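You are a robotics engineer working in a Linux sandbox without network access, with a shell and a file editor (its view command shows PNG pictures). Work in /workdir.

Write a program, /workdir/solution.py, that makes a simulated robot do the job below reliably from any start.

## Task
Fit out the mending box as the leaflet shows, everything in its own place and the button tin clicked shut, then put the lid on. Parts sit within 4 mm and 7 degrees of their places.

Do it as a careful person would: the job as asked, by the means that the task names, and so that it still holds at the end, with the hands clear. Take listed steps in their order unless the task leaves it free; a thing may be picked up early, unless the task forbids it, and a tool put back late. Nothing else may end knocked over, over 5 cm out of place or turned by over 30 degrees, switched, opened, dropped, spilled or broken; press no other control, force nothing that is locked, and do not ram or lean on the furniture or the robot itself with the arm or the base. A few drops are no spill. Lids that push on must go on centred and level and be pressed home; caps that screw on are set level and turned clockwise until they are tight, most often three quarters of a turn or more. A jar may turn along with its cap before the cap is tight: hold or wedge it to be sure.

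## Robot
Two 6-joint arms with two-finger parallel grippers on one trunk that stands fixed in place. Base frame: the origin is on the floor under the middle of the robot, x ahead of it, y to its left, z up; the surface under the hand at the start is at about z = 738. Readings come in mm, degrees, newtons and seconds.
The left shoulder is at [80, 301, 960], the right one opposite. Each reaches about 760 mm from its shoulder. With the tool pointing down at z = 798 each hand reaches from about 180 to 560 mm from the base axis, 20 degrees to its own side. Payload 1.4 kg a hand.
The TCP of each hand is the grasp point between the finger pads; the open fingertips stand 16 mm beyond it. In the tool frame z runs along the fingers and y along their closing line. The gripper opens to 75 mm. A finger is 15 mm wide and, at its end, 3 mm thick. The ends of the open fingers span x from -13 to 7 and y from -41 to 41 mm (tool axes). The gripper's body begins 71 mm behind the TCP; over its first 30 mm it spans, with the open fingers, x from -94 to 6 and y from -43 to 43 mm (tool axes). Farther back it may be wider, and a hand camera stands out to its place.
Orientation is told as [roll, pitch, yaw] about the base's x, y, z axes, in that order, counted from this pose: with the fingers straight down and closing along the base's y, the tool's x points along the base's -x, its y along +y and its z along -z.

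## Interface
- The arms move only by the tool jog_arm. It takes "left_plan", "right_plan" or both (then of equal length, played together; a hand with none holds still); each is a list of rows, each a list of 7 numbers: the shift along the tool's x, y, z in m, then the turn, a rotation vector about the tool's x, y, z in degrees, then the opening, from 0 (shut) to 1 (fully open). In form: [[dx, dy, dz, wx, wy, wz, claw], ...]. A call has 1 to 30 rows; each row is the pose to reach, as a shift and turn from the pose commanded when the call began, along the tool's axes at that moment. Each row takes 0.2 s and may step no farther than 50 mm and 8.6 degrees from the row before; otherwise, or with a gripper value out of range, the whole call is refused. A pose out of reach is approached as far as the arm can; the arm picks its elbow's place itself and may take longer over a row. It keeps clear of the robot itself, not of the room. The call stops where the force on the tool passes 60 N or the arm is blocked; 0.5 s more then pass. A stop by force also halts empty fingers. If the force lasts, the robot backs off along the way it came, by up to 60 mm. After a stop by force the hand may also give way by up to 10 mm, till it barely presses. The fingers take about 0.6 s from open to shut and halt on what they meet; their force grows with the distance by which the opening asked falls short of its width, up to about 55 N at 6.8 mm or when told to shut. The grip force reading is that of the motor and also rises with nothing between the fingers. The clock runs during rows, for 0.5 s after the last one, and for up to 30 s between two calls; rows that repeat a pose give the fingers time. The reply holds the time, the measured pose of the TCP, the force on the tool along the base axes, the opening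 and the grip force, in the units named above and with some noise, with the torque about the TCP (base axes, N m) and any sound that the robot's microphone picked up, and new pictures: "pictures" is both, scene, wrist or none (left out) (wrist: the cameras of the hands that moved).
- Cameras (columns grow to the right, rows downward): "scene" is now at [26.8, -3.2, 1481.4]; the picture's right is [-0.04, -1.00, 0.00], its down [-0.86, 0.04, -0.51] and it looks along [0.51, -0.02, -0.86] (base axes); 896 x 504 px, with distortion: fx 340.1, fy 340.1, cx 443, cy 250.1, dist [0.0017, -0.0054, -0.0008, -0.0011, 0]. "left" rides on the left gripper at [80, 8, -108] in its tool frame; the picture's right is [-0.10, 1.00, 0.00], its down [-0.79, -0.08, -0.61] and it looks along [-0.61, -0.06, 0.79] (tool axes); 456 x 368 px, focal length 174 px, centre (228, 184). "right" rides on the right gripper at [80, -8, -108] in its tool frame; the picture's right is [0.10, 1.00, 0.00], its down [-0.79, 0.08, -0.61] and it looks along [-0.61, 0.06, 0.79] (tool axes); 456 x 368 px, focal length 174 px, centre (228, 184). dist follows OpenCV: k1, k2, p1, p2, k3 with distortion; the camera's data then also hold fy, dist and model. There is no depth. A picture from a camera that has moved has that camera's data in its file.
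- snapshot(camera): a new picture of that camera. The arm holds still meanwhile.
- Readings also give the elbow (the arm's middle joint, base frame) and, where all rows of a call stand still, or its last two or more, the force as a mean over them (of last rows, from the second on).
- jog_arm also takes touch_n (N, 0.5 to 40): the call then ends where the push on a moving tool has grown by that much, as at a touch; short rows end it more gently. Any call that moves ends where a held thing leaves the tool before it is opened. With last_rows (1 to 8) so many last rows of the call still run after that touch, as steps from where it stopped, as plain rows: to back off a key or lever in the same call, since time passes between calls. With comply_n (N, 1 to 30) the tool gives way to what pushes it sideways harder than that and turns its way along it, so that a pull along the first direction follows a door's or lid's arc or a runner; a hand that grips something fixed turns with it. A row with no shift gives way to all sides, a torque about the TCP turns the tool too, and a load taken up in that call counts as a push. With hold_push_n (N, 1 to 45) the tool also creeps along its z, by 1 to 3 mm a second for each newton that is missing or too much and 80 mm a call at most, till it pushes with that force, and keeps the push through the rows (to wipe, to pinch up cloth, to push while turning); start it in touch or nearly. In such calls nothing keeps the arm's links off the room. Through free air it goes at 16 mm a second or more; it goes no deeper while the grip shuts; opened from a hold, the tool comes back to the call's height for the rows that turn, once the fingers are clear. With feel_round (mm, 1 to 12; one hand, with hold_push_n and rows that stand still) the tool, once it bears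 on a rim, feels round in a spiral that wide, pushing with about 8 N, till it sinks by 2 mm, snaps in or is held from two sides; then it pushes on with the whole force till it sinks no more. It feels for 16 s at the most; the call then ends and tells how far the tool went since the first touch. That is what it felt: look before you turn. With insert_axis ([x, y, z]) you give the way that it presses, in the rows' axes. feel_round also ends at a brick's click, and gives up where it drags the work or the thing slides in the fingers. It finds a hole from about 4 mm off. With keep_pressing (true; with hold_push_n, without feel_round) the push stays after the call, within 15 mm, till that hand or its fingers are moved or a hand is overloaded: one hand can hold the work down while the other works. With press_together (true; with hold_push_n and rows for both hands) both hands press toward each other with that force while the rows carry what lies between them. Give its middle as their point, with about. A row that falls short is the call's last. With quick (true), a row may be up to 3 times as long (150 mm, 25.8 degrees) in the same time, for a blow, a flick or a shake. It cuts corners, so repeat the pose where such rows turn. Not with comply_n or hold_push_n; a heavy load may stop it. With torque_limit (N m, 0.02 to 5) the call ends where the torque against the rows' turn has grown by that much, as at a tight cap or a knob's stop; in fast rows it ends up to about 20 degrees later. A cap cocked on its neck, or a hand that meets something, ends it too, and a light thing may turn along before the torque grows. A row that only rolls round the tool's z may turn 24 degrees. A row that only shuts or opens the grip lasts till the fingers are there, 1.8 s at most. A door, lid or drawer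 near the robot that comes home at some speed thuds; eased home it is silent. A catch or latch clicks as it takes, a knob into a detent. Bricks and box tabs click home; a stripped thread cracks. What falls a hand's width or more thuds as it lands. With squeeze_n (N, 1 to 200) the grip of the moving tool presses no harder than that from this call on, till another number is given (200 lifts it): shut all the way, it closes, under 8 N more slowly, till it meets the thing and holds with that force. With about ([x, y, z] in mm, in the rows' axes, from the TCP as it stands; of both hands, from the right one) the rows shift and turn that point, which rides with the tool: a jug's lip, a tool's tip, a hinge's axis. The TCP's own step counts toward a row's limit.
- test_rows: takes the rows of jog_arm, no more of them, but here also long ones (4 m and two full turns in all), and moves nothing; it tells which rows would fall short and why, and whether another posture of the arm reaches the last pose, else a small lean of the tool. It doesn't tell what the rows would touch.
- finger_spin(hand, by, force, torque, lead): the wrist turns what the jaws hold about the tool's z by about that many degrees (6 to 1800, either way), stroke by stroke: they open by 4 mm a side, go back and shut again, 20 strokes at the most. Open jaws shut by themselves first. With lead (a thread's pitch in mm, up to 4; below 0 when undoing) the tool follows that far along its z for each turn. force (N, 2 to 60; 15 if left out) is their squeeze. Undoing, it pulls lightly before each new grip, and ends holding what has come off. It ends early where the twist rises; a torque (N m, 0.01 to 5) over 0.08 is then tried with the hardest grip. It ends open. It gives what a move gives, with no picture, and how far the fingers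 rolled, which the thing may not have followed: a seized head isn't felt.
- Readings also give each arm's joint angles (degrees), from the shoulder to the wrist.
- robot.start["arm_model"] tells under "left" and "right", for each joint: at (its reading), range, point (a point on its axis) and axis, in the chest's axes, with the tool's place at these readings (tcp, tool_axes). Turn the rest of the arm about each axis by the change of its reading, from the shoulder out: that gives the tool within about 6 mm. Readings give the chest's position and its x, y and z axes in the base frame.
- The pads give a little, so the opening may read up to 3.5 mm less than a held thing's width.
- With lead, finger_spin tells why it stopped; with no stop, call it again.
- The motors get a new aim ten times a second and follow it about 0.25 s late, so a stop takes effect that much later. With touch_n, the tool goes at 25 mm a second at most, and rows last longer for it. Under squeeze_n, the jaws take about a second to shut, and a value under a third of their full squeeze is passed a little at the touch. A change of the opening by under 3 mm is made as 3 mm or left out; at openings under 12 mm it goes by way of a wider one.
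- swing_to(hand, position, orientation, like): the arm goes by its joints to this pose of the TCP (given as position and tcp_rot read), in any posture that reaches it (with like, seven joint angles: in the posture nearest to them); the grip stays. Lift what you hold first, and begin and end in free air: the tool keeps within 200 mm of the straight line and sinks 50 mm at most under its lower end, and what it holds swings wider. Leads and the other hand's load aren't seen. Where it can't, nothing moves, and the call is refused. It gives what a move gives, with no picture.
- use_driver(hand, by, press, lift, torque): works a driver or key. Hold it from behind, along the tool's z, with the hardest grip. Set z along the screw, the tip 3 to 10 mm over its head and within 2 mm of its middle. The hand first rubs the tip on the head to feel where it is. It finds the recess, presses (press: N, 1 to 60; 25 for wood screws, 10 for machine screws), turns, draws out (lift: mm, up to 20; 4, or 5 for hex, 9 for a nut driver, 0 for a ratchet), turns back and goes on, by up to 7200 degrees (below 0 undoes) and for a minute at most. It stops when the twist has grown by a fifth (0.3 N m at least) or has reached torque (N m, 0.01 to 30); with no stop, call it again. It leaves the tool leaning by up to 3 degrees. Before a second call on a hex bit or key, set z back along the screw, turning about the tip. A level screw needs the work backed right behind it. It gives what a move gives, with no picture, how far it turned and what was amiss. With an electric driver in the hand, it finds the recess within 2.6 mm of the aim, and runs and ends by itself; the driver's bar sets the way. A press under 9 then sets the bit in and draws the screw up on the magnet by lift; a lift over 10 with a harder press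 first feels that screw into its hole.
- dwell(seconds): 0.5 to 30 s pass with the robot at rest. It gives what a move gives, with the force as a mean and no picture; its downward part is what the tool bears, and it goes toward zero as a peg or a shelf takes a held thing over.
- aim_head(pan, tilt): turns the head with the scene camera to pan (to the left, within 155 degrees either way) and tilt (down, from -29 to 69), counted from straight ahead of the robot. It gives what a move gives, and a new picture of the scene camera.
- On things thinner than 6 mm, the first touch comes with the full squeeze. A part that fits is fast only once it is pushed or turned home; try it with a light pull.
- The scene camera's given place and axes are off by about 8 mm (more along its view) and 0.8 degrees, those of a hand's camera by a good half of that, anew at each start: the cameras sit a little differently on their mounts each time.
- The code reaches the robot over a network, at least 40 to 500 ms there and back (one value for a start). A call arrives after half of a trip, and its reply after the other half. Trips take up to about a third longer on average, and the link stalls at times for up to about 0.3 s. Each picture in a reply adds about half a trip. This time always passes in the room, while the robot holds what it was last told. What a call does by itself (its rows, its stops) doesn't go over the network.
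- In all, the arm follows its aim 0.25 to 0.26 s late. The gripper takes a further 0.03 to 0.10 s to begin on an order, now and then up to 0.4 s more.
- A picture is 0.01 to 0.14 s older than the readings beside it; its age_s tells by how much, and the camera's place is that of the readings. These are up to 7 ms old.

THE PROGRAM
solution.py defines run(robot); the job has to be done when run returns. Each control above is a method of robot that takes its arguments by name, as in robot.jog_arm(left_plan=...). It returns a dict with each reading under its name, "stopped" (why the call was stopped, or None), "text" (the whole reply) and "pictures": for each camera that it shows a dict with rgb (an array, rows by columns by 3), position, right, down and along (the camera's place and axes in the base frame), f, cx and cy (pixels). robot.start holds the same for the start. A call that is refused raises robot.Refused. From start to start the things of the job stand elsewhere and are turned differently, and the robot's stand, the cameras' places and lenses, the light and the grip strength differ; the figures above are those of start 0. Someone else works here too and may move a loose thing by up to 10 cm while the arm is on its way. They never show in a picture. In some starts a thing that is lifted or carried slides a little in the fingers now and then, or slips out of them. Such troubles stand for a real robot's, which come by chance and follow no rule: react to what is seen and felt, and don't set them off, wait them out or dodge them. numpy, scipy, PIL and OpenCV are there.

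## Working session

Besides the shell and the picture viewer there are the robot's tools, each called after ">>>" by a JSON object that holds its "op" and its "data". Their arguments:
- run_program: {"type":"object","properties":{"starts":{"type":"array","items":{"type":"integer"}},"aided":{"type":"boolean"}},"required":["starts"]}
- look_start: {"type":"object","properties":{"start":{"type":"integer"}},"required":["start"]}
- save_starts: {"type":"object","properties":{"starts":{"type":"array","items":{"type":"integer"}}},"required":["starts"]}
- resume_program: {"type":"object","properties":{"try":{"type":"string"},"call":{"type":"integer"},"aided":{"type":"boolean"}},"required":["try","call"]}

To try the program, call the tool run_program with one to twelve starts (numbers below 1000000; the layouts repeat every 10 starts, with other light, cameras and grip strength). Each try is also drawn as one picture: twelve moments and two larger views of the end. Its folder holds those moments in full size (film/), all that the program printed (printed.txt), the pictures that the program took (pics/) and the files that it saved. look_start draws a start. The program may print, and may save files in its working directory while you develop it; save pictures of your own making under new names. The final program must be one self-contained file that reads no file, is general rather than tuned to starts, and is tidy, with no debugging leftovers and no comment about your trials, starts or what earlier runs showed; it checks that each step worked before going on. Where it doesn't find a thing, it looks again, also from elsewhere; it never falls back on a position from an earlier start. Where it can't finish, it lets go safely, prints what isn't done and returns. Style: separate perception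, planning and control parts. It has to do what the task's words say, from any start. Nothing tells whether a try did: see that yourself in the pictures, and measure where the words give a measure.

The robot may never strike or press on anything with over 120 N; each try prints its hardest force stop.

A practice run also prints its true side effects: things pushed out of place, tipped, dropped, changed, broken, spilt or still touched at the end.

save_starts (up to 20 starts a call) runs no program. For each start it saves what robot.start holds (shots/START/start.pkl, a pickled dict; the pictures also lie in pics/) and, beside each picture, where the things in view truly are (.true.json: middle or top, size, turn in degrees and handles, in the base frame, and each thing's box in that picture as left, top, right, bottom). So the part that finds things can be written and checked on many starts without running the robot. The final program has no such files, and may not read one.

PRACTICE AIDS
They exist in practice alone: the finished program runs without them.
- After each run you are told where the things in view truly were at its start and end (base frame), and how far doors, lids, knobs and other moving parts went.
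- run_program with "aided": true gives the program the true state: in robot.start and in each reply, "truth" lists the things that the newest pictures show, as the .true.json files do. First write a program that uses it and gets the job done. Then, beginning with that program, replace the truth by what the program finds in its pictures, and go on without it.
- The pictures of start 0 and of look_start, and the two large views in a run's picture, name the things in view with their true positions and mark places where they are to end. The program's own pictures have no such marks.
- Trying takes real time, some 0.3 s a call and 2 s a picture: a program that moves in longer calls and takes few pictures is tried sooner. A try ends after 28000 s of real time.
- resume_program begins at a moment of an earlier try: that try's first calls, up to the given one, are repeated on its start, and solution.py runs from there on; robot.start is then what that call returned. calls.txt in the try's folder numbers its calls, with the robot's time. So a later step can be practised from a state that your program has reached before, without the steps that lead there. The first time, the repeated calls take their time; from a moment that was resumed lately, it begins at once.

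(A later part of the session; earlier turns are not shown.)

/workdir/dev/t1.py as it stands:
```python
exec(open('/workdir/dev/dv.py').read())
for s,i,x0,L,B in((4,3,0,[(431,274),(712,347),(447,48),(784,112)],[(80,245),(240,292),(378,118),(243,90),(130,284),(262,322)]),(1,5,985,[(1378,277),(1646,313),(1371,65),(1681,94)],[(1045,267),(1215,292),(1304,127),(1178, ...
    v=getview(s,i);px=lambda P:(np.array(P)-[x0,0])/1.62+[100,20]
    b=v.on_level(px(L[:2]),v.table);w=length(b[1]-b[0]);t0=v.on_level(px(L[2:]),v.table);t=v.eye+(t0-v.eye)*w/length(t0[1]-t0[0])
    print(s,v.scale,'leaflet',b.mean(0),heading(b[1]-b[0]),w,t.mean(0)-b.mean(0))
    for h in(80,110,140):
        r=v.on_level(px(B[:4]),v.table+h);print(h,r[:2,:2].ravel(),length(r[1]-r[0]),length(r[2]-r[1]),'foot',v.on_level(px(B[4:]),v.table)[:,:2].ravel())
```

```bash
cd /workdir && cat src/b_models.py
```

```text
# ======================================================================================
# Models of the robot and of the things, the things at nominal size
# ======================================================================================

PAINT = {
    "table": (109, 124, 106), "tray": (70, 74, 78), "lining": (160, 146, 120), "walnut": (130, 84, 48),
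    "beech": (195, 155, 100), "ply": (215, 188, 138), "oak": (130, 94, 58), "hole": (34, 22, 12), "hand": (55, 54, 52),
    "white": (200, 195, 185), "yellow": (205, 165, 35), "red": (160, 38, 34), "green": (42, 106, 48), "blue": (44, 76, 155),
    "black": (38, 38, 36), "purple": (104, 58, 135), "cap": (240, 236, 224), "gold": (185, 145, 55), "silver": (210, 208, 205),
    "grey": (125, 123, 120), "crimson": (168, 50, 52), "orange": (222, 98, 44), "pink": (222, 132, 165), "tin": (50, 105, 145),
    "buttons": (135, 125, 100), "paper": (215, 210, 203), "basket": (150, 145, 130), "dull gold": (92, 52, 16),
    "dull silver": (90, 88, 86),
}
METALS, MOTLEY = ("gold", "silver"), ("buttons",)

# The six joints that move, each counted about its own axis.
SHOULDERS = {"left": np.array([60.0, 300.0, 960.0]), "right": np.array([60.0, -300.0, 960.0])}
OUTWARD = {"left": 1, "right": -1}
JOINT_OFFSETS = ((0, 0, 0), (20, 0, 0), (0, 0, 264), (-60, 0, 245), (0, 0, 73.9), (0, 0, 0))
JOINT_AXES = np.eye(3)[[2, 1, 1, 1, 0, 2]]
JOINT_LIMITS = np.array([[-120, -80, 19, -86, -84, -116], [120, 116, 168, 86, 84, 116]])
WRIST_TO_TCP = np.array([44.0, 0.0, 166.4])
FULL_OPENING = 75.0
CAMERA = block((75, 99), (-20, 20), (-130, -106), "hand")


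def joint_frames(side, joints):
    """The frame of each joint and, last, that of the tool."""
    frames = [pose(SHOULDERS[side])]
    for offset, axis, angle in zip(JOINT_OFFSETS, JOINT_AXES, joints):
        frames.append(frames[-1] @ pose(offset, axis * angle))
    return frames[1:] + [frames[-1] @ pose(WRIST_TO_TCP)]


def joints_for(side, tools):
    """Joint angles for a tool pose or an array of them; out of reach the elbow comes out straight."""
    x, z = tools[..., :3, 0], tools[..., :3, 2]
    wrist = tools[..., :3, 3] - tools[..., :3, :3] @ WRIST_TO_TCP - SHOULDERS[side]
    out = unit(wrist * [1, 1, 0])
    pitch = np.arctan2((z * out).sum(-1), z[..., 2]) % (2 * np.pi)
    far, high = (wrist * out).sum(-1) - 20 - 73.9 * np.sin(pitch), wrist[..., 2] - 73.9 * np.cos(pitch)
    upper, fore = 264.0, np.hypot(60, 245)
    bend = np.arccos(np.clip((far ** 2 + high ** 2 - upper ** 2 - fore ** 2) / (2 * upper * fore), -1, 1))
    shoulder = np.arctan2(far, high) - np.arctan2(fore * np.sin(bend), upper + fore * np.cos(bend))
    elbow = bend + np.arctan2(60, 245)
    level = out * np.cos(pitch)[..., None] - UP * np.sin(pitch)[..., None]
    return np.degrees(np.stack([np.arctan2(out[..., 1], out[..., 0]), shoulder, elbow, pitch - shoulder - elbow,
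                                np.arcsin(np.clip((z * np.cross(out, UP)).sum(-1), -1, 1)),
                                np.arctan2((np.cross(level, x) * z).sum(-1), (level * x).sum(-1))], -1))


def camera_room(side, tools):
    """How far a hand's camera stays clear of its own upper arm, for a tool pose or an array of them."""
    azimuth, lean = np.radians(np.moveaxis(joints_for(side, tools)[..., :2, None], -2, 0))
    out = np.cos(azimuth) * (1, 0, 0) + np.sin(azimuth) * (0, 1, 0)
    upper, way = out * np.sin(lean) + UP * np.cos(lean), tools[..., :3, :] @ [*CAMERA.middle, 1] - SHOULDERS[side] - 20 * out
    return np.linalg.norm(way - upper * (way * upper).sum(-1, keepdims=True).clip(0), axis=-1) - 73


def reachable(side, tool):
    """The tool pose itself, or else one that the arm allows: nearer or farther out, or turned a little about the TCP."""
    for _ in range(150):
        joints, out = joints_for(side, tool), unit((tool[:3, 3] - SHOULDERS[side]) * (1, 1, 0))
        allowed = np.clip(joints, *JOINT_LIMITS)
        if camera_room(side, tool) < 0:
            tool = moved(tool, out)
        elif np.abs(joints - allowed).max() < 0.2:
            return tool
        elif joints[2] != allowed[2]:
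            tool = moved(tool, out * np.sign(joints[2] - allowed[2]))
        else:
            tool = moved(tool, turn=0.25 * difference(joint_frames(side, allowed)[-1], tool)[3:])
    return joint_frames(side, allowed)[-1]


# Sections through a finger, from its tip: z, the x of its back and its thickness. Its front is straight.
FINGER = ((15, -4.3, 2.3), (3, -15.5, 4.1), (-14, -25.8, 7.5), (-42, -49.7, 19.4), (-54, -92, 24.3), (-65, -92, 25.2))
FINGER_FRONT = 6.5


def finger_solids(opening):
    return [Hull([(x, sign * (opening / 2 + y), z) for z, back, thick in pair for x in (back, FINGER_FRONT)
                  for y in (0, thick)], "hand") for sign in (-1, 1) for pair in zip(FINGER, FINGER[1:])]


def palm_solids(opening):
    half = max(opening / 2 + 26, 44)
    return [block((-94, 6), (-half, half), (-74, -62), "hand"), block((-94, 0), (-44, 44), (-100, -74), "hand"),
            Round((-170, -100), 30, "hand", at=(-44, 0))]


@functools.lru_cache(maxsize=None)
def hand_body(opening):
    return Body("hand", finger_solids(opening) + palm_solids(opening))


@functools.lru_cache(maxsize=None)
def hand_points(opening):
    """Points all over a hand and its camera, the closest together at the fingertips."""
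    heights, backs, thicknesses = np.transpose(FINGER[::-1])
    points = []
    for z in [*range(15, -43, -3), -54]:
        count = {15: 3, 9: 4, 3: 4, -6: 5, -15: 5, -24: 5, -33: 5, -42: 5, -54: 7}.get(z, 2)
        xs = np.linspace(np.interp(z, heights, backs), FINGER_FRONT, count)
        section = [(x, np.interp(z, heights, thicknesses)) for x in xs] + [(x, 0) for x in xs[[0, -1]] if count > 4]
        points += [(x, sign * (opening / 2 + y), z) for x, y in section for sign in (-1, 1)]
    plate, palm, wrist = palm_solids(opening)
    points += itertools.product(np.linspace(-94, 6, 5), np.linspace(-1, 1, 5) * plate.corners[:, 1].max(), [-62])
    points += [(x, y, z) for x, z in ((30, -95), (55, -95), (77, -98), (96, -106), (96, -118), (96, -130), (75, -135)) for y in (-20, 0, 20)]
    return np.vstack([points, palm.corners, wrist.corners[::7]])


LIMBS = [Body("limb", [Round((-30, size + 30), radius, "hand")]) for size, radius in ((264, 45), (252, 42), (74, 38))]
LIMBS.append(Body("limb", [CAMERA, block((0, 75), (-15, 15), (-135, -95), "hand")]))


def limb_bodies(side, tool):
    """The upper arm, forearm, wrist and camera for a pose of the tool."""
    frames = joint_frames(side, joints_for(side, tool))
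    return [limb.at(T) for limb, T in zip(LIMBS, (frames[1], frames[2] @ pose(turn=(0, -13.8, 0)), frames[3], tool))]


# The box's frame: x to the right as the leaflet draws it, y to the back, z up from the table.
FLOOR, SHOULDER, LIP = 10.0, 45.7, 52.4
SPINDLES = dict(zip(("white", "yellow", "red", "green", "blue", "black"), ((x, 53) for x in (-111, -69, -21, 21, 69, 111))))
SOCKETS = {"green": (-20, -3), "purple": (20, -3)}
PEGS = {"gold": (-110, -3), "silver": (-70, -3)}
TIN_RING, CUSHION_RING, MUSHROOM_SOCKET, TAPE_FRAME = (0, -52), (-90, -52), (90, -11), (90, -58)
LONG_SLOT, SHORT_SLOTS = 20, (-45, 45)
TRAY_FLOOR, LEAFLET_WIDTH = 6.0, 430.0
ROUND = 48


def frame_solids(inner, outer, zs, paint, at=(0, 0)):
    """Four walls round a rectangle, given by its inner and outer half sizes."""
    x, y = at
    return [wall for s in (-1, 1) for wall in (
        block((x + s * inner[0], x + s * outer[0]), (y - outer[1], y + outer[1]), zs, paint),
        block((x - outer[0], x + outer[0]), (y + s * inner[1], y + s * outer[1]), zs, paint))]


def box_solids():
    solids = [block((-135, 135), (-85, 85), (0, FLOOR), "lining")]
    solids += frame_solids((135, 85), (145, 95), (0, SHOULDER), "walnut")
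    solids += frame_solids((135, 85), (137.8, 87.6), (SHOULDER, LIP), "walnut")
    solids += frame_solids((26.3, 10.6), (30.3, 14.6), (FLOOR, 21.5), "beech", TAPE_FRAME)
    for end, rib in itertools.product((-1, 1), (np.array([3.9, 6.2]), np.array([-3.9, -6.2]))):
        solids.append(block((end * 135, end * 129.3), LONG_SLOT + rib, (FLOOR, 51.6), "walnut"))
        solids += [block(x + rib, (end * 85, end * 79.3), (FLOOR, 51.6), "walnut") for x in SHORT_SLOTS]
    for colour, at in SPINDLES.items():
        solids += [Round((FLOOR, FLOOR + 0.3), 10.6, colour, at=at), Round((FLOOR, 42.8), 3, "beech", at=at)]
    for colour, at in zip(("gold", "grey"), PEGS.values()):
        solids += [Round((FLOOR, FLOOR + 0.3), 11.8, colour, at=at), Round((FLOOR, 56), 5.4, "beech", at=at)]
    solids += [Round((FLOOR, 27), 11.8, colour, 8.9, at) for colour, at in SOCKETS.items()]
    return solids + [Round((FLOOR, 29.5), 12.9, "beech", 10.7, MUSHROOM_SOCKET),
                     Round((FLOOR, 18), 26.9, "beech", 23.4, TIN_RING), Round((FLOOR, 18), 29.2, "beech", 25.8, CUSHION_RING)]


def lid_solids():
    return (frame_solids((128.8, 78), (145, 95), (37, 40.2), "walnut") + frame_solids((140, 90), (145, 95), (0, 37), "walnut")
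            + [block((-128.8, 128.8), (-10.4, 10.4), (37, 40.2), "walnut"), block((-35, 35), (-6.7, 6.7), (40.2, 64), "beech")])


def divider_solids(half, notches, notched, whole):
    """A divider that is notched between two heights and whole between two others."""
    ends = np.reshape([-half, *(x + side for x in notches for side in (-3, 3)), half], (-1, 2))
    return [block((-half, half), (-2.1, 2.1), whole, "ply")] + [block(xs, (-2.1, 2.1), notched, "ply") for xs in ends]


def tray_solids(half):
    inner = np.subtract(half, 3)
    return [block(*np.outer(inner, (-1, 1)), (0, TRAY_FLOOR), "tray")] + frame_solids(inner, half, (0, 12.5), "tray")


def notions_tray_solids():
    stands = [Round((TRAY_FLOOR, 17.4), radius, "oak", radius - 2.4, (-36.6, y)) for y, radius in ((97.5, 12.2), (30, 13.2), (-37.4, 12.2))]
    return tray_solids((159, 139)) + stands + [Round((TRAY_FLOOR, 34.5), 5.5, "beech", at=(-113, y)) for y in (30, -104.7)]


def basket_solids():
    corners = np.array([(x, y, 0) for x in (-1, 1) for y in (-1, 1)])
    tub = Hull(np.vstack([corners * (174, 114, 0), corners * (183, 123, 0) + UP * 85]), "basket")
    return [tub] + frame_solids((177, 117), (185, 125), (84, 87), "cap")


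def heap_solids(outline):
    out = unit(outline - outline.mean(0))
    return [Hull(np.vstack([outline - 20 * out, outline + UP * 110]), "basket")]


def leaflet_solids():
    tent = [(x, y, z) for x, z in ((0, 0), (0.365, 0.63), (0.3, 0)) for y in (-0.5, 0.5)]
    foot = np.multiply([(0.25, 0.48), (-0.5, 0.5), (0, 0.002)], LEAFLET_WIDTH)
    return [Hull(np.multiply(tent, LEAFLET_WIDTH), "paper"), block(*foot, "paper")]


def lathe(profile, paint):
    return [Round((low[0], high[0]), (low[1], high[1]), paint) for low, high in zip(profile, profile[1:])]


class Thing(Body):
    """A body that stands on the table.

    rests are the tilts about its x at which it stays put, the usual one first. It looks the same in
    so many turns about its z, and upside down if it is reversible.
    """

    def __init__(self, name, solids, scale=1.0, paint=None, rests=(0,), turns=1, reversible=False):
        super().__init__(name, solids, None, scale, paint)
        self.rests, self.turns, self.reversible = [pose(turn=(tilt, 0, 0)) for tilt in rests], turns, reversible
        self.flip = moved(np.eye(4), turn=(180, 0, 0), about=self.middle * scale)
        self.symmetries = np.array([way @ spin(360 * k / turns) for way in (np.eye(4), self.flip)[:1 + reversible] for k in range(turns)])
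        self.grain = float(np.clip(np.ptp(self.corners, axis=0).min() / 10, self.reach / 55, 10).clip(1.3))
        self.certainty = 0.0

    def standing(self, T, place):
        """The pose, turned like T, in which it stands on a place."""
        body = self.at(T)
        return moved(T, np.subtract(place, [*body.centre[:2], body.foot]))

    def likest(self, T, other):
        """Of the poses that look like T, the one turned most like another."""
        poses = T @ self.symmetries
        return poses[np.einsum("nij,ij->n", poses[:, :3, :3], other[:3, :3]).argmax()]

    def gap(self, T, other):
        """How far its middle is shifted, and how far it is turned, between two poses."""
        turn = difference(self.likest(T, other), other)[3:]
        turn = np.cross(turn, other[:3, 2]) if self.turns == ROUND else turn
        return length(self.at(T).centre - self.at(other).centre), length(turn)

    def ways_to_rest(self, step):
        """Its different resting orientations, at most so many degrees apart."""
        ways = []
        for rest, angle in itertools.product(self.rests, np.linspace(0, 360, 4 * int(np.ceil(90 / step)), endpoint=False)):
            T = spin(angle) @ rest
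            if not ways or np.einsum("nij,mij->nm", (T @ self.symmetries)[:, :3, :3], np.array(ways)[:, :3, :3]).max() < 1 + 2 * np.cos(np.radians(step / 2)):
                ways.append(T)
        return ways


class Part(Thing):
    """A thing that belongs in the box.

    seat is its pose in the box and mouth the height above that at which it enters its holder.
    Each pinch is a point to grip it at, the direction in which the fingers close and its width there.
    notch is the x of a notch that makes its ends differ. A lid is pushed on, and may have to click.
    What swivels can turn any way in the fingers.
    """

    def __init__(self, name, solids, scale, seat, mouth, pinches, squeeze=22, notch=None, lid=False, clicks=False, swivels=False, **looks):
        super().__init__(name, solids, scale, **looks)
        self.notch, self.lid, self.clicks, self.swivels = notch, lid, clicks, swivels
        self.last_seen, self.origins, self.examined, self.letdowns = None, [], [], []
        self.seat, self.mouth, self.squeeze = moved(seat, seat[:3, 3] * (scale - 1)), mouth * scale, squeeze
        self.pinches = [(np.multiply(point, scale), np.array(closing, float), width * scale) for point, closing, width in pinches]
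        self.seated, self.failures, self.trouble = False, 0, "its turn did not come"

    def forget(self):
        self.last_seen = self.last_seen if self.T is None else self.centre
        self.T, self.certainty, self.seated = None, 0.0, False


def round_part(name, solids, scale, place, mouth, heights, width, long=0, level=FLOOR, slantwise=(), **more):
    """A part that is pinched across at some heights, end to end if it is told how long it is, or slantwise as told."""
    pinches = [((0, 0, height), (0, 1, 0), width) for height in heights] + [((0, 0, long / 2), UP, long)] * (long > 0)
    return Part(name, solids, scale, pose((*place, level)), mouth, [*pinches, *slantwise], turns=ROUND, **more)


def divider(name, solids, scale, seat, offsets, **more):
    pinches = [((x, 0, 30), (0, 1, 0), 4) for x in offsets]
    return Part(name, solids, scale, seat, LIP - FLOOR, pinches, squeeze=55, **more)


def reel(colour, scale):
    solids = [Round((4.3, 47.7), 12.2, colour), Round((0, 4.3), 12.9, "beech", 4.4), Round((47.7, 52), 12.9, "beech", 4.4),
              Round((0.3, 51.7), 4.4, "hole")]
    return round_part(colour + " reel", solids, scale, SPINDLES[colour], 35, (43, 34, 26), 26, 52, rests=(0, 90), reversible=True, squeeze=40)


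def needle_case(colour, scale):
    solids = [Round((0, 45.6), 7.6, colour)] + lathe([(45.6, 8.2), (59.2, 8.2), (63, 6.3)], "cap")
    return round_part(colour + " needle case", solids, scale, SOCKETS[colour], 17, (50, 40, 30), 16, 63, rests=(0, 90))


def thimble(metal, scale):
    solids = [Round((0, 1.6), 9.8, metal, 7.45), Round((0.3, 1.6), 7.45, "dull " + metal)] + lathe([(1.6, 9.4), (20.1, 7.7), (22, 4.5)], metal)
    return round_part(metal + " thimble", solids, scale, PEGS[metal], 20, (10, 13), 18.5, 22, level=38.8,
                      slantwise=[((0, -1, 10), unit((0, 1, 1)), 26.6)], rests=(0, 94, 180), squeeze=16)


def tape_measure(scale):
    rim = carry(spin(7.5), ring(24))
    rim *= 25.5 / (np.abs(rim) ** 3.5).sum(1, keepdims=True) ** (1 / 3.5)
    solids = [Hull(np.vstack([rim - UP * 9.1, rim + UP * 9.1]), "pink"), Round((-9.3, 9.3), 11.1, "cap")]
    pinches = [((0, 11, 0), (0, 0, 1), 18), ((0, 4, 0), (1, 0, 0), 50), ((0, 0, 2), (1, 0, 0), 50)]
    return Part("tape measure", solids, scale, pose((*TAPE_FRAME, FLOOR + 25.2), (90, 0, 0)), 11.5, pinches,
                rests=(90, 0), turns=4, reversible=True, squeeze=18)


def leaflet_steps(scale):
    """The parts, step by step as the leaflet has them put in."""
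    tin = [Round((0, 43.8), 22.5, "tin", 19.4), Round((1, 45.5), 19.4, "buttons")]
    cushion = [Dome(17.3, 27.2, 26.25, 26.7, "crimson"), Round((0, 17.3), 25.2, "beech")]
    mushroom = [Dome(47.1, 47.1, 21.1, 16, "orange"), Round((42.6, 47.1), (20.6, 21.1), "orange"), Round((0, 42.6), 9.1, "beech")]
    return [
        [divider("long divider", divider_solids(134.3, SHORT_SLOTS, (21, 42), (0, 21)), scale,
                 pose((0, LONG_SLOT, FLOOR)), (0, 22, 70, 100), turns=2)],
        [divider(f"short divider {k + 1}", divider_solids(84.3, [LONG_SLOT], (0, 21), (21, 42)), scale,
                 pose((x, 0, FLOOR), (0, 0, 90)), (-8, -35, 46, -60, 62), notch=LONG_SLOT)
         for k, x in enumerate(SHORT_SLOTS)],
        [reel(colour, scale) for colour in SPINDLES],
        [needle_case(colour, scale) for colour in SOCKETS] + [thimble(metal, scale) for metal in PEGS],
        [round_part("button tin", tin, scale, TIN_RING, 8, (34, 38), 44.5, rests=(0, 90), squeeze=16),
         round_part("pin cushion", cushion, scale, CUSHION_RING, 8, (27, 30), 52, rests=(0, 90), squeeze=16)],
        [round_part("tin lid", lathe([(0, 26.15), (11.2, 26), (12.6, 23)], "silver"), scale, TIN_RING, 11, (6, 8), 52,
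                    level=FLOOR + 37, squeeze=16, lid=True, clicks=True)],
        [round_part("darning mushroom", mushroom, scale, MUSHROOM_SOCKET, 19.5, (47,), 42, rests=(0, 75), squeeze=40, swivels=True), tape_measure(scale)],
        [Part("box lid", lid_solids(), scale, pose((0, 0, SHOULDER)), LIP - SHOULDER,
              [((x, 0, 57), (0, 1, 0), 13.4) for x in (0, 12, 22)], squeeze=55, lid=True, turns=2)],
    ]


PLATFORM = Body("platform", [block((-300, 152), (-400, 400), (840, 894), "hand"), Round((894, 1250), 25, "hand")], np.eye(4))
```

```bash
cd /workdir && cat /tmp/t2.py; echo ------; cat /tmp/t1.py; echo -----; cat dev/rp.py; echo ----; cat dev/wrap.py; echo; cat dev/build.py; ls /tmp/sv_*
```

```text
exec(open('/workdir/dev/svl.py').read())
for run in sys.argv[1:]:
    try: w,V,tr=case(run)
    except Exception as e: print(run,e);continue
    if len(V)<2: continue
    ok=w.find_box(V);w.balance_colours(V);w.survey(V)
    for v in V: v.spotter=None
    pickle.dump((w,V),open(f'/tmp/sv_{run}.pkl','wb'))
    t=w.trays[1] if len(w.trays)>1 else None
    lid=w.parts[-1]
    print(run,'scale %.2f'%w.box.scale,t and (np.round(np.ptp(t.corners,axis=0)[:2]/w.box.scale),np.round(t.centre[:2]),'lid in tray',np.round(t.inward(lid.centre)[:2]),round((heading(t.T[:3,0])-heading(lid.T[:3,0]))%180)),[(b.name,np.round(b.centre[:2]),round(b.scale,2),round(getattr(b,'merit',0),2)) for b in w.furniture],flush=True)
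------
exec(open('/workdir/dev/rp.py').read())
run='032_start34'
job=ckpt(run,45);w=job.world
V=[w.view(reply(run,n),'scene') for n in (6,7)]
w.furniture=[]
ims=[]
for v in V:
    im=overlay(v,w.trays+[w.parts[-1]],1,gain=1.3)
    sp=w.spotter(v,w.box);im[sp.bare]=im[sp.bare]*[.6,1,.6];im[sp.like_tray]=im[sp.like_tray]*[1,.3,1]
    ims.append(im)
alike = w.mapped(V, "like_tray", TRAY_FLOOR) & grown(w.top, -10) & ~grown(footprints(w.trays + [w.box]), 15)
for cells in pieces(grown(alike, -5), 45): print(len(cells),cv2.minAreaRect(np.float32(cells[:, :2])))
mont(ims,1,'/workdir/v/m.png',1.2)
-----
"exec this: replay helpers.  job=replay('006_start5',ck=None,until=N)"
exec(open('/workdir/dev/dv.py').read())
STOP_AT=RESUME=None;MAXBAD=99
exec(compile(open('/workdir/dev/wrap.py').read(),'/workdir/dev/wrap.py','exec'))
D.pics=False;D.log=sys.stdout
def rdir(run): return sorted(glob.glob(f'/workdir/runs/{run}*'),key=len)[0]
@functools.lru_cache(2)
def records(run):
    R={};f=open(rdir(run)+'/rec.pkl','rb')
    try:
        while True: r=pickle.load(f);R[r[0]]=r[1:]
    except Exception: return R
def reply(run,n): return _unpack(records(run)[n][2])
class End(BaseException): pass
class Replay:
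    Refused=ValueError
    def __init__(s,run,until): s.run,s.until,s.start=run,until,reply(run,0)
    def __getattr__(s,name):
        def call(**kw):
            if D.n>=s.until or D.n+1 not in records(s.run): raise End
            n0,k0,o=records(s.run)[D.n+1]
            if n0!=name or set(k0)!=set(kw): LOG('DIVERGED',n0,list(k0),name,list(kw));raise End
            o=_unpack(o);_seen(name,kw,o);return o
        return call
def ckpt(run,n):
    c=max(k for k in (int(os.path.basename(f)[2:-4]) for f in glob.glob(rdir(run)+'/ck*.pkl')) if k<=n)
    job=_load(f'{rdir(run)}/ck{c}.pkl',Replay(run,n));refresh(job);return job
def replay(run,until,fresh=False):
    try:
        if fresh: D.n=0;job=Job(Replay(run,until));job.get_bearings()
        else: job=ckpt(run,until-1)
        job.fit_out()
    except End: pass
    return job
def forward(job,run,upto):
    "advance the calibration through recorded calls without replaying decisions; returns {n:[views]}"
    V={};w=job.world
    for n in range(D.n+1,upto+1):
        o=reply(run,n);D.n=n;job.arms.reply=o
        for t in o.get('truth') or []: D.truth[t['name']]=[u for u in o['truth'] if u['name']==t['name']];D.fresh[t['name']]=n
        for c in SIDES: w.calibration.travelled(c,tool_read(o,c))
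        for c in o['pictures']:
            v=w.view(o,c);V.setdefault(n,[]).append(v)
            if c!='scene' and w.overlooks_box(v): w.register(v)
    return V
----


# ---------------- DEV WRAPPER ----------------
import os,sys,time,pickle,traceback,io
np.set_printoptions(suppress=True,linewidth=220,precision=1)
cv2.setNumThreads(1)
_G=globals()
class _P(pickle.Pickler):
    def persistent_id(s,o):
        if isinstance(o,type) and _G.get(o.__name__) is o and o.__module__==Body.__module__: return o.__name__
        if o is PLATFORM: return 'PLATFORM'
class _U(pickle.Unpickler):
    def persistent_load(s,n): return _G[n]
class D: bad=0;n=0;log=None;depth=0;truth={};job=None;t0=time.time();pics=True;rt=0;fresh={}
def LOG(*a): print(f'{D.n:4d} {D.rt:5.0f}s '+' '*D.depth,*a,file=D.log,flush=True)
def _tn(n): return {'box lid':'mending box lid','box':'mending box'}.get(n,n.replace(' reel',' thread reel').rstrip(' 12'))
def _st(p):
    if p is None or p.T is None: return 'None'
    L=D.truth.get(_tn(p.name),[]);s=f'{p.centre.round(1)} tilt {angle_between(p.T[:3,2],UP):.0f} cert {p.certainty:.2f}'
    if L: s+=f" terr {min((p.centre-t['centre'] for t in L),key=length).round(1)}"+('' if D.fresh[_tn(p.name)]==D.n else '(old)')
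    return s
def _pack(o):
    o=dict(o);o['pictures']={c:{**p,'rgb':cv2.imencode('.png',np.asarray(p['rgb']),[cv2.IMWRITE_PNG_COMPRESSION,1])[1]} for c,p in (o.get('pictures') or {}).items()};return o
def _unpack(o):
    o=dict(o);o['pictures']={c:{**p,'rgb':cv2.imdecode(p['rgb'],1)} for c,p in o['pictures'].items()};return o
def _seen(name,kw,o):
    D.n+=1;D.rt=o['t'];T={}
    for t in o.get('truth') or []: T.setdefault(t['name'],[]).append(t);D.fresh[t['name']]=D.n
    D.truth.update(T)
    sides=[c for c in SIDES if c+'_plan' in kw];c=sides[-1] if sides else 'left'
    extra=[l for l in o['text'].split('\n') if not l.startswith(('t:','left_','right_','chest','head','left joints allow','right joints allow','pictures','truth')) and 'pics/' not in l]
    LOG('.',name[:3],''.join(x[0] for x in sides),len(kw.get(c+'_plan',[])),{k:(np.round(v,2).tolist() if isinstance(v,list) else v) for k,v in kw.items() if '_plan' not in k} or '',o[c+'_position'],'F',o[c+'_contact_force'],'w',o[c+'_grip_width'],' | '.join(extra).replace('the force on the tool changed by as much as was asked; the commanded pose now lies on the row\'s line, as far along as the tool got','touch')[:400])
class Rec:
    def __init__(s,r): s.r,s.start,s.Refused,s.f=r,r.start,r.Refused,open('rec.pkl','wb');pickle.dump((D.n,'start',{},_pack(r.start)),s.f)
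    def __getattr__(s,name):
        def call(**kw):
            if os.path.exists('/workdir/STOP') or time.time()-D.t0>MAXT: raise KeyboardInterrupt
            o=getattr(s.r,name)(**kw);_seen(name,kw,o);pickle.dump((D.n,name,kw,_pack(o)),s.f);s.f.flush();return o
        return call
def _ov(tag,body,views,world):
    if not D.pics or body is None or body.T is None or not views: return
    ims=[]
    for v in views[-3:]:
        c=v.project(body.centre).clip(0,v.size);r=float(np.clip(1.5*body.reach*v.f/length(body.centre-v.eye),30,190));s=150/r
        M=np.array([[s,0,150-c[0]*s],[0,s,150-c[1]*s]]);im=cv2.warpAffine(np.clip(v.rgb*1.15,0,255).astype(np.uint8),M,(300,300),flags=cv2.INTER_CUBIC)
        w=body.outward(body.edges(v.eye)[0]);w=w[v.sees(w,[body]+world.fixed()+world.known(body)+v.hands,.3)]
        for p in v.project(w): cv2.circle(im,tuple(np.int32((M@[*p,1])*16).tolist()),10,(0,255,255),-1,cv2.LINE_AA,4)
        ims.append(im)
    im=np.hstack(ims)[...,::-1].copy();cv2.putText(im,f'{D.n} {tag} {body.name}',(3,14),0,.5,(0,255,255),1)
    os.makedirs('ov',exist_ok=True);cv2.imwrite(f"ov/{D.n:04d}_{tag}_{body.name.replace(' ','_')}.jpg",im)
def _hook(cls,name,after=None,before=None):
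    f=getattr(cls,name)
    def g(s,*a,**k):
        if before: before(s,*a,**k)
        t=time.process_time();D.depth+=1
        try: r=f(s,*a,**k)
        except Exception as e:
            if not hasattr(e,'told'):
                e.told=1;LOG('MISHAP',name,e);D.bad+=1
                if not isinstance(e,Mishap): traceback.print_exc(file=D.log)
            raise
        finally: D.depth-=1
        m=after and after(s,r,*a,**k)
        if m: LOG(name,m,f'[{time.process_time()-t:.1f}s]')
        return r
    setattr(cls,name,g)
def _tl(T): return 'None' if T is None else f'{T[:3,3].round()} tilt {angle_between(T[:3,2],-UP):.0f}'
def _ck(s,part):
    r=s.arms.robot;s.arms.robot=None
    if D.pics:
        with open(f'ck{D.n}.pkl','wb') as f: _P(f).dump((D.n,s,D.truth,D.fresh))
    s.arms.robot=r;LOG('ATTEMPT',part.name,part.failures,f'real {time.time()-D.t0:.0f} cpu {time.process_time():.0f}')
    if os.path.exists('/workdir/STOP') or os.path.exists('STOP') or (STOP_AT or '#') in part.name or D.bad>=MAXBAD: raise KeyboardInterrupt
exec(open('/workdir/dev/hooks.py').read())
_run=run
def _load(path,robot):
    D.n,job,D.truth,D.fresh=_U(open(path,'rb')).load();job.arms.robot=robot;return job
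def run(robot):
    D.log=open('log.txt','w');init=Job.__init__
    def keep(s,r):
        if RESUME: s.__dict__.update(_load(RESUME,r).__dict__);s.arms.reply=r.start;Job.get_bearings=lambda s:None;refresh(s)
        else: init(s,r)
        D.job=s
    Job.__init__=keep
    Job.finish=(lambda f:lambda s:(f(s) if sum(not p.seated for p in s.world.parts)<8 else None))(Job.finish)
    try: _run(Rec(robot))
    except KeyboardInterrupt: print('stopped')
    except Exception: traceback.print_exc(file=D.log);print(traceback.format_exc()[-500:])
    LOG('END',[p.name for p in D.job.world.parts if not p.seated],f'real {time.time()-D.t0:.0f} cpu {time.process_time():.0f}')
def refresh(job):
    "take new models into a checkpoint"
    for p,q in zip(job.world.parts,sum(leaflet_steps(job.world.box.scale),[])):
        p.__dict__.update({k:v for k,v in q.__dict__.items() if k not in('T','certainty','seated','failures','last_seen','letdowns','origins') or not hasattr(p,k)})
    job.planner.grips={}
    c=job.world.calibration
    c.stray=getattr(c,'stray',{})

"build.py final | build.py [stop=NAME] [resume=runs/x/ckN.pkl]"
import sys,glob,os
s=''.join(open(f).read() for f in sorted(glob.glob('/workdir/src/[a-z]_*.py')))
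a=dict(x.split('=',1) for x in sys.argv[1:] if '=' in x)
if 'final' not in sys.argv:
    s=s.replace('import copy\n',"import os;os.environ['OMP_NUM_THREADS']=os.environ['OPENBLAS_NUM_THREADS']='1';import copy\n",1)
    s+=f"\nMAXT={a.get('maxt',5000)};MAXBAD={a.get('bad',4)};STOP_AT={a.get('stop')!r};RESUME={a.get('resume') and os.path.abspath(a['resume'])!r}\n"+open('/workdir/dev/wrap.py').read().replace("exec(open('/workdir/dev/hooks.py').read())",open('/workdir/dev/hooks.py').read())
    if 'extra' in a: s+='\n'+open(a['extra']).read()
compile(s,'solution.py','exec');open('/workdir/solution.py','w').write(s);print(len(s.split('\n')),'lines')
/tmp/sv_032_start26.pkl
/tmp/sv_032_start28.pkl
/tmp/sv_032_start30.pkl
/tmp/sv_032_start31.pkl
/tmp/sv_032_start33.pkl
/tmp/sv_032_start34.pkl
/tmp/sv_032_start35.pkl
/tmp/sv_032_start37.pkl
/tmp/sv_032_start38.pkl
/tmp/sv_032_start39.pkl
```

```bash
cd /workdir && cat src/c_vision2.py
```

```text
UNLIKE = 2.3
CELL = 4.0
MAP = np.stack(np.meshgrid(np.arange(40, 960, CELL), np.arange(-900, 1000, CELL), [0.0]), -1)[:, :, 0]
REACHES = np.array([np.linalg.norm((MAP - SHOULDERS[side])[..., :2], axis=-1) for side in SIDES])


def chroma(rgb):
    """Two numbers for the hue and depth of a colour, and the logarithm of its brightness."""
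    total = rgb.sum(-1, keepdims=True) + 45
    return np.concatenate([rgb @ np.float32([[0.71, 0.41], [-0.71, 0.41], [0, -0.82]]) / total, np.log(total)], -1)


def tint(rgb):
    """A colour in units of how much the look of one paint varies."""
    c = chroma(rgb)
    depth = np.linalg.norm(c[..., :2], axis=-1, keepdims=True) + 1e-6
    return np.concatenate([2.8 * c[..., :2] * np.arcsinh(depth / 0.1) / depth, 2.2 * c[..., 2:]], -1)


def unlike(gap):
    return np.minimum(np.log1p((gap * gap).sum(-1)), UNLIKE)


def unlike_paint(seen, expected):
    """How badly a tint fits an expected one; it may well be darker, for lying in a shadow."""
    gap = seen - expected
    gap[..., 2] = np.maximum(gap[..., 2], 0.6 * gap[..., 2])
    return unlike(gap)


def telling(colour):
    """How much a colour counts; the grey of the trays cannot stand out, and counts for little."""
    return np.interp(unlike(tint(colour) - tint(np.float32(PAINT["tray"]))), (0.5, 1), (0.3, 1))


def pixel_grid(width, height):
    return np.stack(np.meshgrid(np.arange(width), np.arange(height)), -1)


def blurred(image, sigma):
    return cv2.GaussianBlur(np.float32(image), (0, 0), sigma)


def commonest(hues, usual):
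    """The most frequent of the hues that are not far from the usual one."""
    weights = np.exp(-0.5 * ((hues - usual) ** 2).sum(1) / 0.028 ** 2)
    counts = np.histogram2d(*(hues - usual).T, 81, [(-0.1, 0.1)] * 2, weights=weights)[0]
    return usual + (np.array(np.unravel_index(blurred(counts, 3).argmax(), counts.shape)) - 40) * 0.2 / 81


def expanse(hues, hue):
    """Where a picture has one hue, which may drift slowly across it."""
    gaps, drift = blurred(hues - hue, 1.4), 0
    for _ in range(3):
        alike = np.linalg.norm(gaps - drift, axis=-1) < 0.0115
        drift = blurred(gaps * alike[..., None], 20) / (blurred(alike, 20)[..., None] + 0.05)
    return alike


def room_within(area):
    """How far each cell of an area of the map lies from its border."""
    return np.minimum(cv2.distanceTransform(np.uint8(area), cv2.DIST_L2, 5), 1e4) * CELL


def grown(area, distance):
    return room_within(~area) <= distance if distance > 0 else room_within(area) > -distance


def pieces(area, gap=0):
    """The cells of each connected piece of an area, the largest first."""
    labels, count = ndimage.label(grown(area, gap) if gap else area)
    return sorted((MAP[area & (labels == k + 1)] for k in range(count)), key=len, reverse=True)


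def corners_of(cells):
    """The corners of the convex outline of some cells, anticlockwise."""
    corners = cv2.approxPolyDP(cv2.convexHull(np.float32(cells[:, :2])), CELL, True)[:, 0]
    return np.c_[corners, np.zeros(len(corners))]


def best_rectangle(values, seed):
    """The cells of the rectangle round a point over which the values of the map's cells add up to the most."""
    def span(steps, weights):
        sums, zero = np.cumsum(np.bincount(steps.ravel() - steps.min(), weights.ravel())), -steps.min()
        return (steps > sums[:zero].argmin() - zero) & (steps <= sums[zero:].argmax())

    def at_angle(angle):
        xs, ys, _ = np.moveaxis(np.int32(((MAP - seed) @ spin(angle)[:3, :3] / CELL).round()), -1, 0)
        wide = span(ys, values * span(xs, values))
        return wide & span(xs, values * wide)

    return max(map(at_angle, np.arange(-45, 45, 0.75)), key=lambda cells: values[cells].sum())


def covered(outlines):
    """The cells of the map that lie within any of some convex outlines."""
    cells = np.zeros(MAP.shape[:2], np.uint8)
    for corners in outlines:
        cv2.fillConvexPoly(cells, cv2.convexHull(np.int32(((corners - MAP[0, 0])[:, :2] / CELL).round())), 1)
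    return cells > 0


def round_about(places, radius):
    return covered(place + radius * ring(16) for place in places)


def footprints(bodies):
    return covered(body.outward(body.corners) for body in bodies)


class Spotter:
    """Finds things in one view by their colours, where the backdrop does not explain the picture."""

    def __init__(self, view, backdrop, level, top):
        self.view, self.backdrop = view, backdrop
        shape = view.rgb.shape[:2]
        depth, expected, owner = trace(backdrop, view.eye, view.rays(pixel_grid(*view.size)).reshape(-1, 3))
        grounds = np.array([body.solids[0].paint for body in backdrop] + ["table"])[owner].reshape(shape)
        colours = chroma(blurred(view.rgb, 0.7))
        strange, light, cover = np.full(shape, UNLIKE), np.zeros(shape), np.full(shape, 1e-3)
        spots = view.on_level(pixel_grid(*view.size), level)[..., :2]
        over_top = view.sample((spots - MAP[0, 0, :2]) / CELL, np.float32(top)) > 0.5
        misfits, hues = {paint: np.full(shape, np.inf) for paint in ("table", "tray")}, {"table": 1.0}
        self.clear, self.vivid = grounds != "hand", np.linalg.norm(colours[..., :2], axis=-1) > 0.2
        for paint in misfits:
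            usual, samples = chroma(np.float32(PAINT[paint])), colours[(grounds == paint) & over_top][::7]
            if len(samples) < 50:
                continue
            hues[paint] = commonest(samples[:, :2], usual[:2])
            off = (colours[..., :2] - hues[paint]) / 0.02
            bright = colours[..., 2] > np.median(samples[:, 2]) + 0.33
            misfits[paint] = (off * off).sum(-1) + 2 * bright
            bare = (grounds == paint) & (misfits[paint] < 2)
            for _ in range(2):
                weight, total = blurred(bare, 10) + 1e-4, blurred(bare * (colours[..., 2] - usual[2]), 10)
                brighter = colours[..., 2] - usual[2] - total / weight
                bare &= np.abs(brighter) < 0.3
            light, cover = light + total, cover + weight
            gap = np.dstack([off, np.maximum(brighter, 0) / 0.14, np.minimum(brighter, 0) / 0.55])
            strange = np.minimum(strange, np.where(weight > 0.01, unlike(gap), UNLIKE))
        if view.camera == "scene":
            self.bare = self.clear & expanse(colours[..., :2], hues["table"])
            self.like_tray = misfits["tray"] < np.minimum(misfits["table"], 2)
        light = np.clip(blurred(light, 12) / blurred(cover, 12), -0.8, 0.4)
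        self.lit = np.float32(view.rgb * np.exp(-0.8 * light)[..., None])
        built = np.where(np.isin(grounds, ("table", "tray")), UNLIKE, unlike_paint(tint(self.lit), tint(expected).reshape(*shape, 3)))
        built[(grounds == "table") & ~over_top] = 1.0
        built[grounds == "paper"] *= 0.75
        built[~self.clear] = 0
        self.strange = np.float32(np.minimum(strange, ndimage.minimum_filter(built, 3)))
        self.screen = np.float32(np.where(np.isin(grounds, ("paper", "basket")), depth.reshape(shape), 1e4))

    def mapped(self, image, level):
        pixels = self.view.project(MAP + UP * level)
        return (self.view.sample(pixels, np.float32(image)) > 0.5) & self.view.shows(pixels)

    def places(self, body, level, others, area, count):
        """Where within an area of the table's map the body's colours gather most."""
        view = self.view
        points = MAP + UP * level
        pixels = view.project(points)
        strange = self.strange.copy()
        for other in others:
            corners = view.project(other.outward(other.corners))
            if np.abs(corners).max() < 5000:
                cv2.fillConvexPoly(strange, cv2.convexHull(np.int32(corners.round())), 0)
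        seen = tint(view.sample(pixels, self.lit))
        shades = tint(np.outer((1, 0.7, 0.45), PAINT[body.paint]))
        gain = view.sample(pixels, strange) - 0.4 - np.min([unlike(seen - shade) for shade in shades], 0)
        unscreened = view.sample(pixels, self.screen) > np.linalg.norm(points - view.eye, axis=-1)
        gain = np.maximum(gain, 0) * view.shows(pixels) * grown(area, 30) * unscreened
        width = 0.4 * body.reach / CELL
        gain = (blurred(gain, width) - 0.8 * blurred(gain, 2.2 * width)) * area
        places, least = [], 0.1 * max(gain.max(), 0.02)
        while len(places) < count and gain.max() > least:
            places.append(points[np.unravel_index(gain.argmax(), gain.shape)])
            gain[np.linalg.norm(points - places[-1], axis=-1) < max(0.85 * body.reach, 20)] = 0
        return places


class Patch:
    """A small square of a view around a place, in which poses of a thing are compared with the picture."""

    def __init__(self, spotter, thing, place, others, leeway):
        self.view, self.thing, self.place = view, _, _ = spotter.view, thing, place
        distance, along = length(place - view.eye), unit(place - view.eye)
        self.grain = max(thing.grain, 0.6 * distance / view.f)
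        self.width, self.slide = 2 * int(thing.reach * thing.scale * 1.1 / self.grain) + 7, int(leeway / self.grain)
        right = unit(np.cross(along, view.T[:3, 1]))
        self.axes = np.array([right, np.cross(along, right)]) * self.grain
        size = self.width + 2 * self.slide
        points = place + (pixel_grid(size, size) - size // 2) @ self.axes
        pixels, rays = view.project(points), unit(points - view.eye)
        self.seen = tint(view.sample(pixels, spotter.lit))
        depth, colour, owner = (a.reshape(size, size, *a.shape[1:]) for a in trace(others + spotter.backdrop, view.eye, rays.reshape(-1, 3)))
        explained = np.where((owner >= 0) & (owner < len(others)), 0.7 * unlike_paint(self.seen, tint(colour)), UNLIKE)
        self.strange = np.minimum(view.sample(pixels, spotter.strange), ndimage.minimum_filter(explained, 3))
        self.open = (depth > distance - 0.6 * thing.reach) & view.shows(pixels)
        self.rays = rays[self.slide:size - self.slide, self.slide:size - self.slide].reshape(-1, 3)
        self.gains = {}

    def gain(self, key, colour):
        """How much better than the backdrop this colour explains each pixel, for each slide."""
        if key not in self.gains:
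            gain = (self.strange - 0.3 - unlike_paint(self.seen, tint(colour))) * self.open
            gain = np.float32(np.maximum(gain, gain * telling(colour)))
            self.gains[key] = np.lib.stride_tricks.sliding_window_view(gain, (2 * self.slide + 1,) * 2)
        return self.gains[key]

    def centred(self, T, point):
        """The pose shifted on its level until the thing's middle is seen at a point."""
        middle = self.thing.at(T).centre
        return moved(T, self.view.on_level(self.view.project(point), middle[2]) - middle) if self.slide else T

    def match(self, T):
        """Slides the thing to where it explains most; gives the area explained, the telling area in view and the pose."""
        T = self.centred(T, self.place)
        _, colour, owner = trace([self.thing.at(T)], self.view.eye, self.rays)
        gap, nearest = ndimage.distance_transform_edt(owner.reshape(-1, self.width) < 0, return_indices=True)
        rows, columns = np.nonzero(gap <= 3)
        colour = colour.reshape(-1, self.width, 3)[tuple(nearest[:, rows, columns])]
        keys, firsts, groups = np.unique(np.round(np.log(colour) * 5) @ [1, 64, 4096], return_index=True, return_inverse=True)
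        inside, beside, total = gap[rows, columns] == 0, gap[rows, columns] > 1, np.zeros((2 * self.slide + 1,) * 2)
        for group, (key, first) in enumerate(zip(keys, firsts)):
            gain, own, rim = self.gain(key, colour[first]), inside & (groups == group), beside & (groups == group)
            total += gain[rows[own], columns[own]].sum(0) - 0.8 * np.maximum(gain[rows[rim], columns[rim]], 0).sum(0)
        down, across = np.unravel_index(total.argmax(), total.shape)
        in_view = self.open[rows[inside] + down, columns[inside] + across] @ telling(colour[inside])
        T = self.centred(T, self.place + (np.array([across, down]) - self.slide) @ self.axes)
        return total.max() / (UNLIKE - 0.3) * self.grain ** 2, in_view * self.grain ** 2, T
```

```bash
cd /workdir && cat dev/svl.py; ls -d runs/* | tr '\n' ' '; grep -n "pieces(" src/*.py; df -h /workdir | tail -1; cat dev/hooks.py
```

```text
exec(open('/workdir/dev/rp.py').read())
import json
D.log=open('/dev/null','w')
def case(name):
    "sN = start picture, oN = 004 overview, else run"
    if name[0]=='s': st=pickle.load(open(f'/workdir/shots/{name[1:]}/start.pkl','rb'));O=[st];k=int(name[1:])
    elif name[0]=='o':
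        k=int(name[1:]);st=pickle.load(open(f'/workdir/shots/{k}/start.pkl','rb'));O=[o for o in getlog(k) if list(o.get('pictures') or {})==['scene']][:2]
    else:
        R=records(name);st=reply(name,0);O=[reply(name,n) for n in sorted(R) if R[n][0]=='aim_head'][:2];k=int(name.split('start')[1])
    w=World(st);tr=json.load(open(f'/workdir/shots/{k%10}/pics/000_scene.true.json'))['things']
    return w,[w.view(o,'scene') for o in O],{t['name']:t for t in tr}
runs/002_start3 runs/003_start3 runs/004_start0 runs/004_start1 runs/004_start2 runs/004_start3 runs/004_start4 runs/004_start5 runs/004_start6 runs/004_start7 runs/004_start8 runs/004_start9 runs/005_start5 runs/007_start3 runs/008_start3 runs/009_start3 runs/010_start3 runs/011_start3 runs/012_start3 runs/013_start3 runs/014_start3 runs/015_start3 runs/016_start3 runs/017_start3 runs/018_start3 runs/019_start3 runs/020_start10 runs/020_start11 runs/020_start12 runs/020_start13 runs/020_start14 runs/020_start15 runs/020_start16 runs/020_start17 runs/020_start18 runs/020_start19 runs/021_start18 runs/022_start11 runs/023_start11 runs/024_start11 runs/025_start11 runs/026_start11 runs/027_start11 runs/028_start10 runs/028_start11 runs/028_start12 runs/028_start13 runs/028_start14 runs/028_start15 runs/028_start16 runs/028_start17 runs/028_start18 runs/028_start19 runs/029_start12 runs/030_start10 runs/030_start12 runs/030_start14 runs/030_start15 runs/030_start16 runs/030_start17 runs/030_start18 runs/030_start19 runs/030_start21 runs/030_start23 runs/031_start14 runs/031_start16 runs/031_start17 runs/031_start20 runs/031_start21 runs/031_start25 runs/031_start28 runs/031_start29 runs/031_start32 runs/031_start33 runs/032_start26 runs/032_start28 runs/032_start30 runs/032_start31 runs/032_start33 runs/032_start34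 runs/032_start35 runs/032_start37 runs/032_start38 runs/032_start39 runs/033_start35 runs/034_start35 runs/035_start35 runs/036_start35 runs/037_start35 runs/038_start25 runs/038_start35 runs/039_start35 src/c_vision2.py:71:def pieces(area, gap=0):
src/e_world.py:541:        for cells in pieces(grown(alike, -5), 45)[:1]:
src/e_world.py:551:        for cells in pieces(grown(unknown, -30), 30):
/dev/vda        252G   16G   66G  19% /
def _sh(p):
    L=D.truth.get(_tn(p.name));e=min(length(p.centre-t['centre']) for t in L) if L and p.T is not None else 0
    return ''.join(x[:3].capitalize() for x in p.name.replace('needle ','').split())+f':{p.certainty*100:.0f}'+f'!{e:.0f}'*(e>7)
_hook(World,'register',lambda s,r,v,*a,**k:f'{v.camera} agr {v.agreement:.2f} surprise {v.surprise:.1f} box {s.calibration["box"]} scale {s.box.scale:.3f}')
_hook(World,'review',lambda s,r,p,V:_ov('review',p,V,s) or f'{p.name} {r} {_st(p)}')
_hook(World,'search_for',lambda s,r,P,*a:' '.join(_sh(p) for p in P))
_hook(World,'notch_side',lambda s,r,p,V:f'{r:.2f}')
_hook(World,'survey',lambda s,r,V:str([(b.name,b.centre.round().tolist()) for b in s.fixed()+s.known()]))
_hook(World,'in_hand',lambda s,r,p,T,V:_ov('held',r or p,V,s) or (f'{p.name} agr {r.agreement:.2f} moved(tool) {(difference(r.T,p.T).reshape(2,3)@T[:3,:3]).ravel()} off seat {difference(p.likest(r.T,s.seat(p)),s.seat(p))} own-only {difference(s.fitted(p,p.T,V[-1:],HELD,T[:3,:3]).T,r.T) if len(V)>1 else 0} {_st(r).split("terr")[-1]}' if r else 'NONE'))
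_hook(World,'check_seat',lambda s,r,p,V:_ov('seat',p,V,s) or f'{p.name} {r} '+('None' if p.T is None else f'off {difference(p.likest(p.T,s.seat(p)),s.seat(p))} {_st(p)}'))
_hook(World,'seen_through',lambda s,r,b,V:f'{r:.2f} agr {b.agreement:.2f}')
_hook(Planner,'pick',lambda s,r,p,*a:f'{p.name} cost {r[0]:.1f} {r[1]} {_tl(r[2])} width {r[3]} stations {len(r[4])}')
_hook(Planner,'put',lambda s,r,p,*a:f'cost {r[0]:.1f} {_tl(r[2])} '+(f'onward {r[1].onward:.1f} tilt {angle_between(r[1].T[:3,2],UP):.0f}' if r[1] else ''))
_hook(Planner,'hindrance',lambda s,r,p:r and r.name)
_hook(Planner,'viewpoint',lambda s,r,side,*a:f'{side} cost {r[0]:.1f} {_tl(r[1])}')
_hook(Planner,'path',lambda s,r,side,*a:r[1]<=18 and f'{side} room {r[1]:.0f}')
_hook(Job,'sink',lambda s,r,T,*a:f'{r} {s.arms.load.part.centre-s.arms.load.part.at(T).centre}')
_hook(Arms,'droop',lambda s,r,*a:f'{r.ravel()}')
_hook(Arms,'lower',lambda s,r,*a:f'{r:.1f}')
for _n in('hover','take','bring','insert','dip','set_down','press_home','check','find','recover','advance','inspect'): _hook(Job,_n,before=lambda s,*a,_n=_n:LOG('>',_n))
_hook(Job,'attempt',before=_ck)
_hook(World,'scrutinise',lambda s,r,p,V:_ov('review',p,V,s) or f'{p.name} {_st(p)}')
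```

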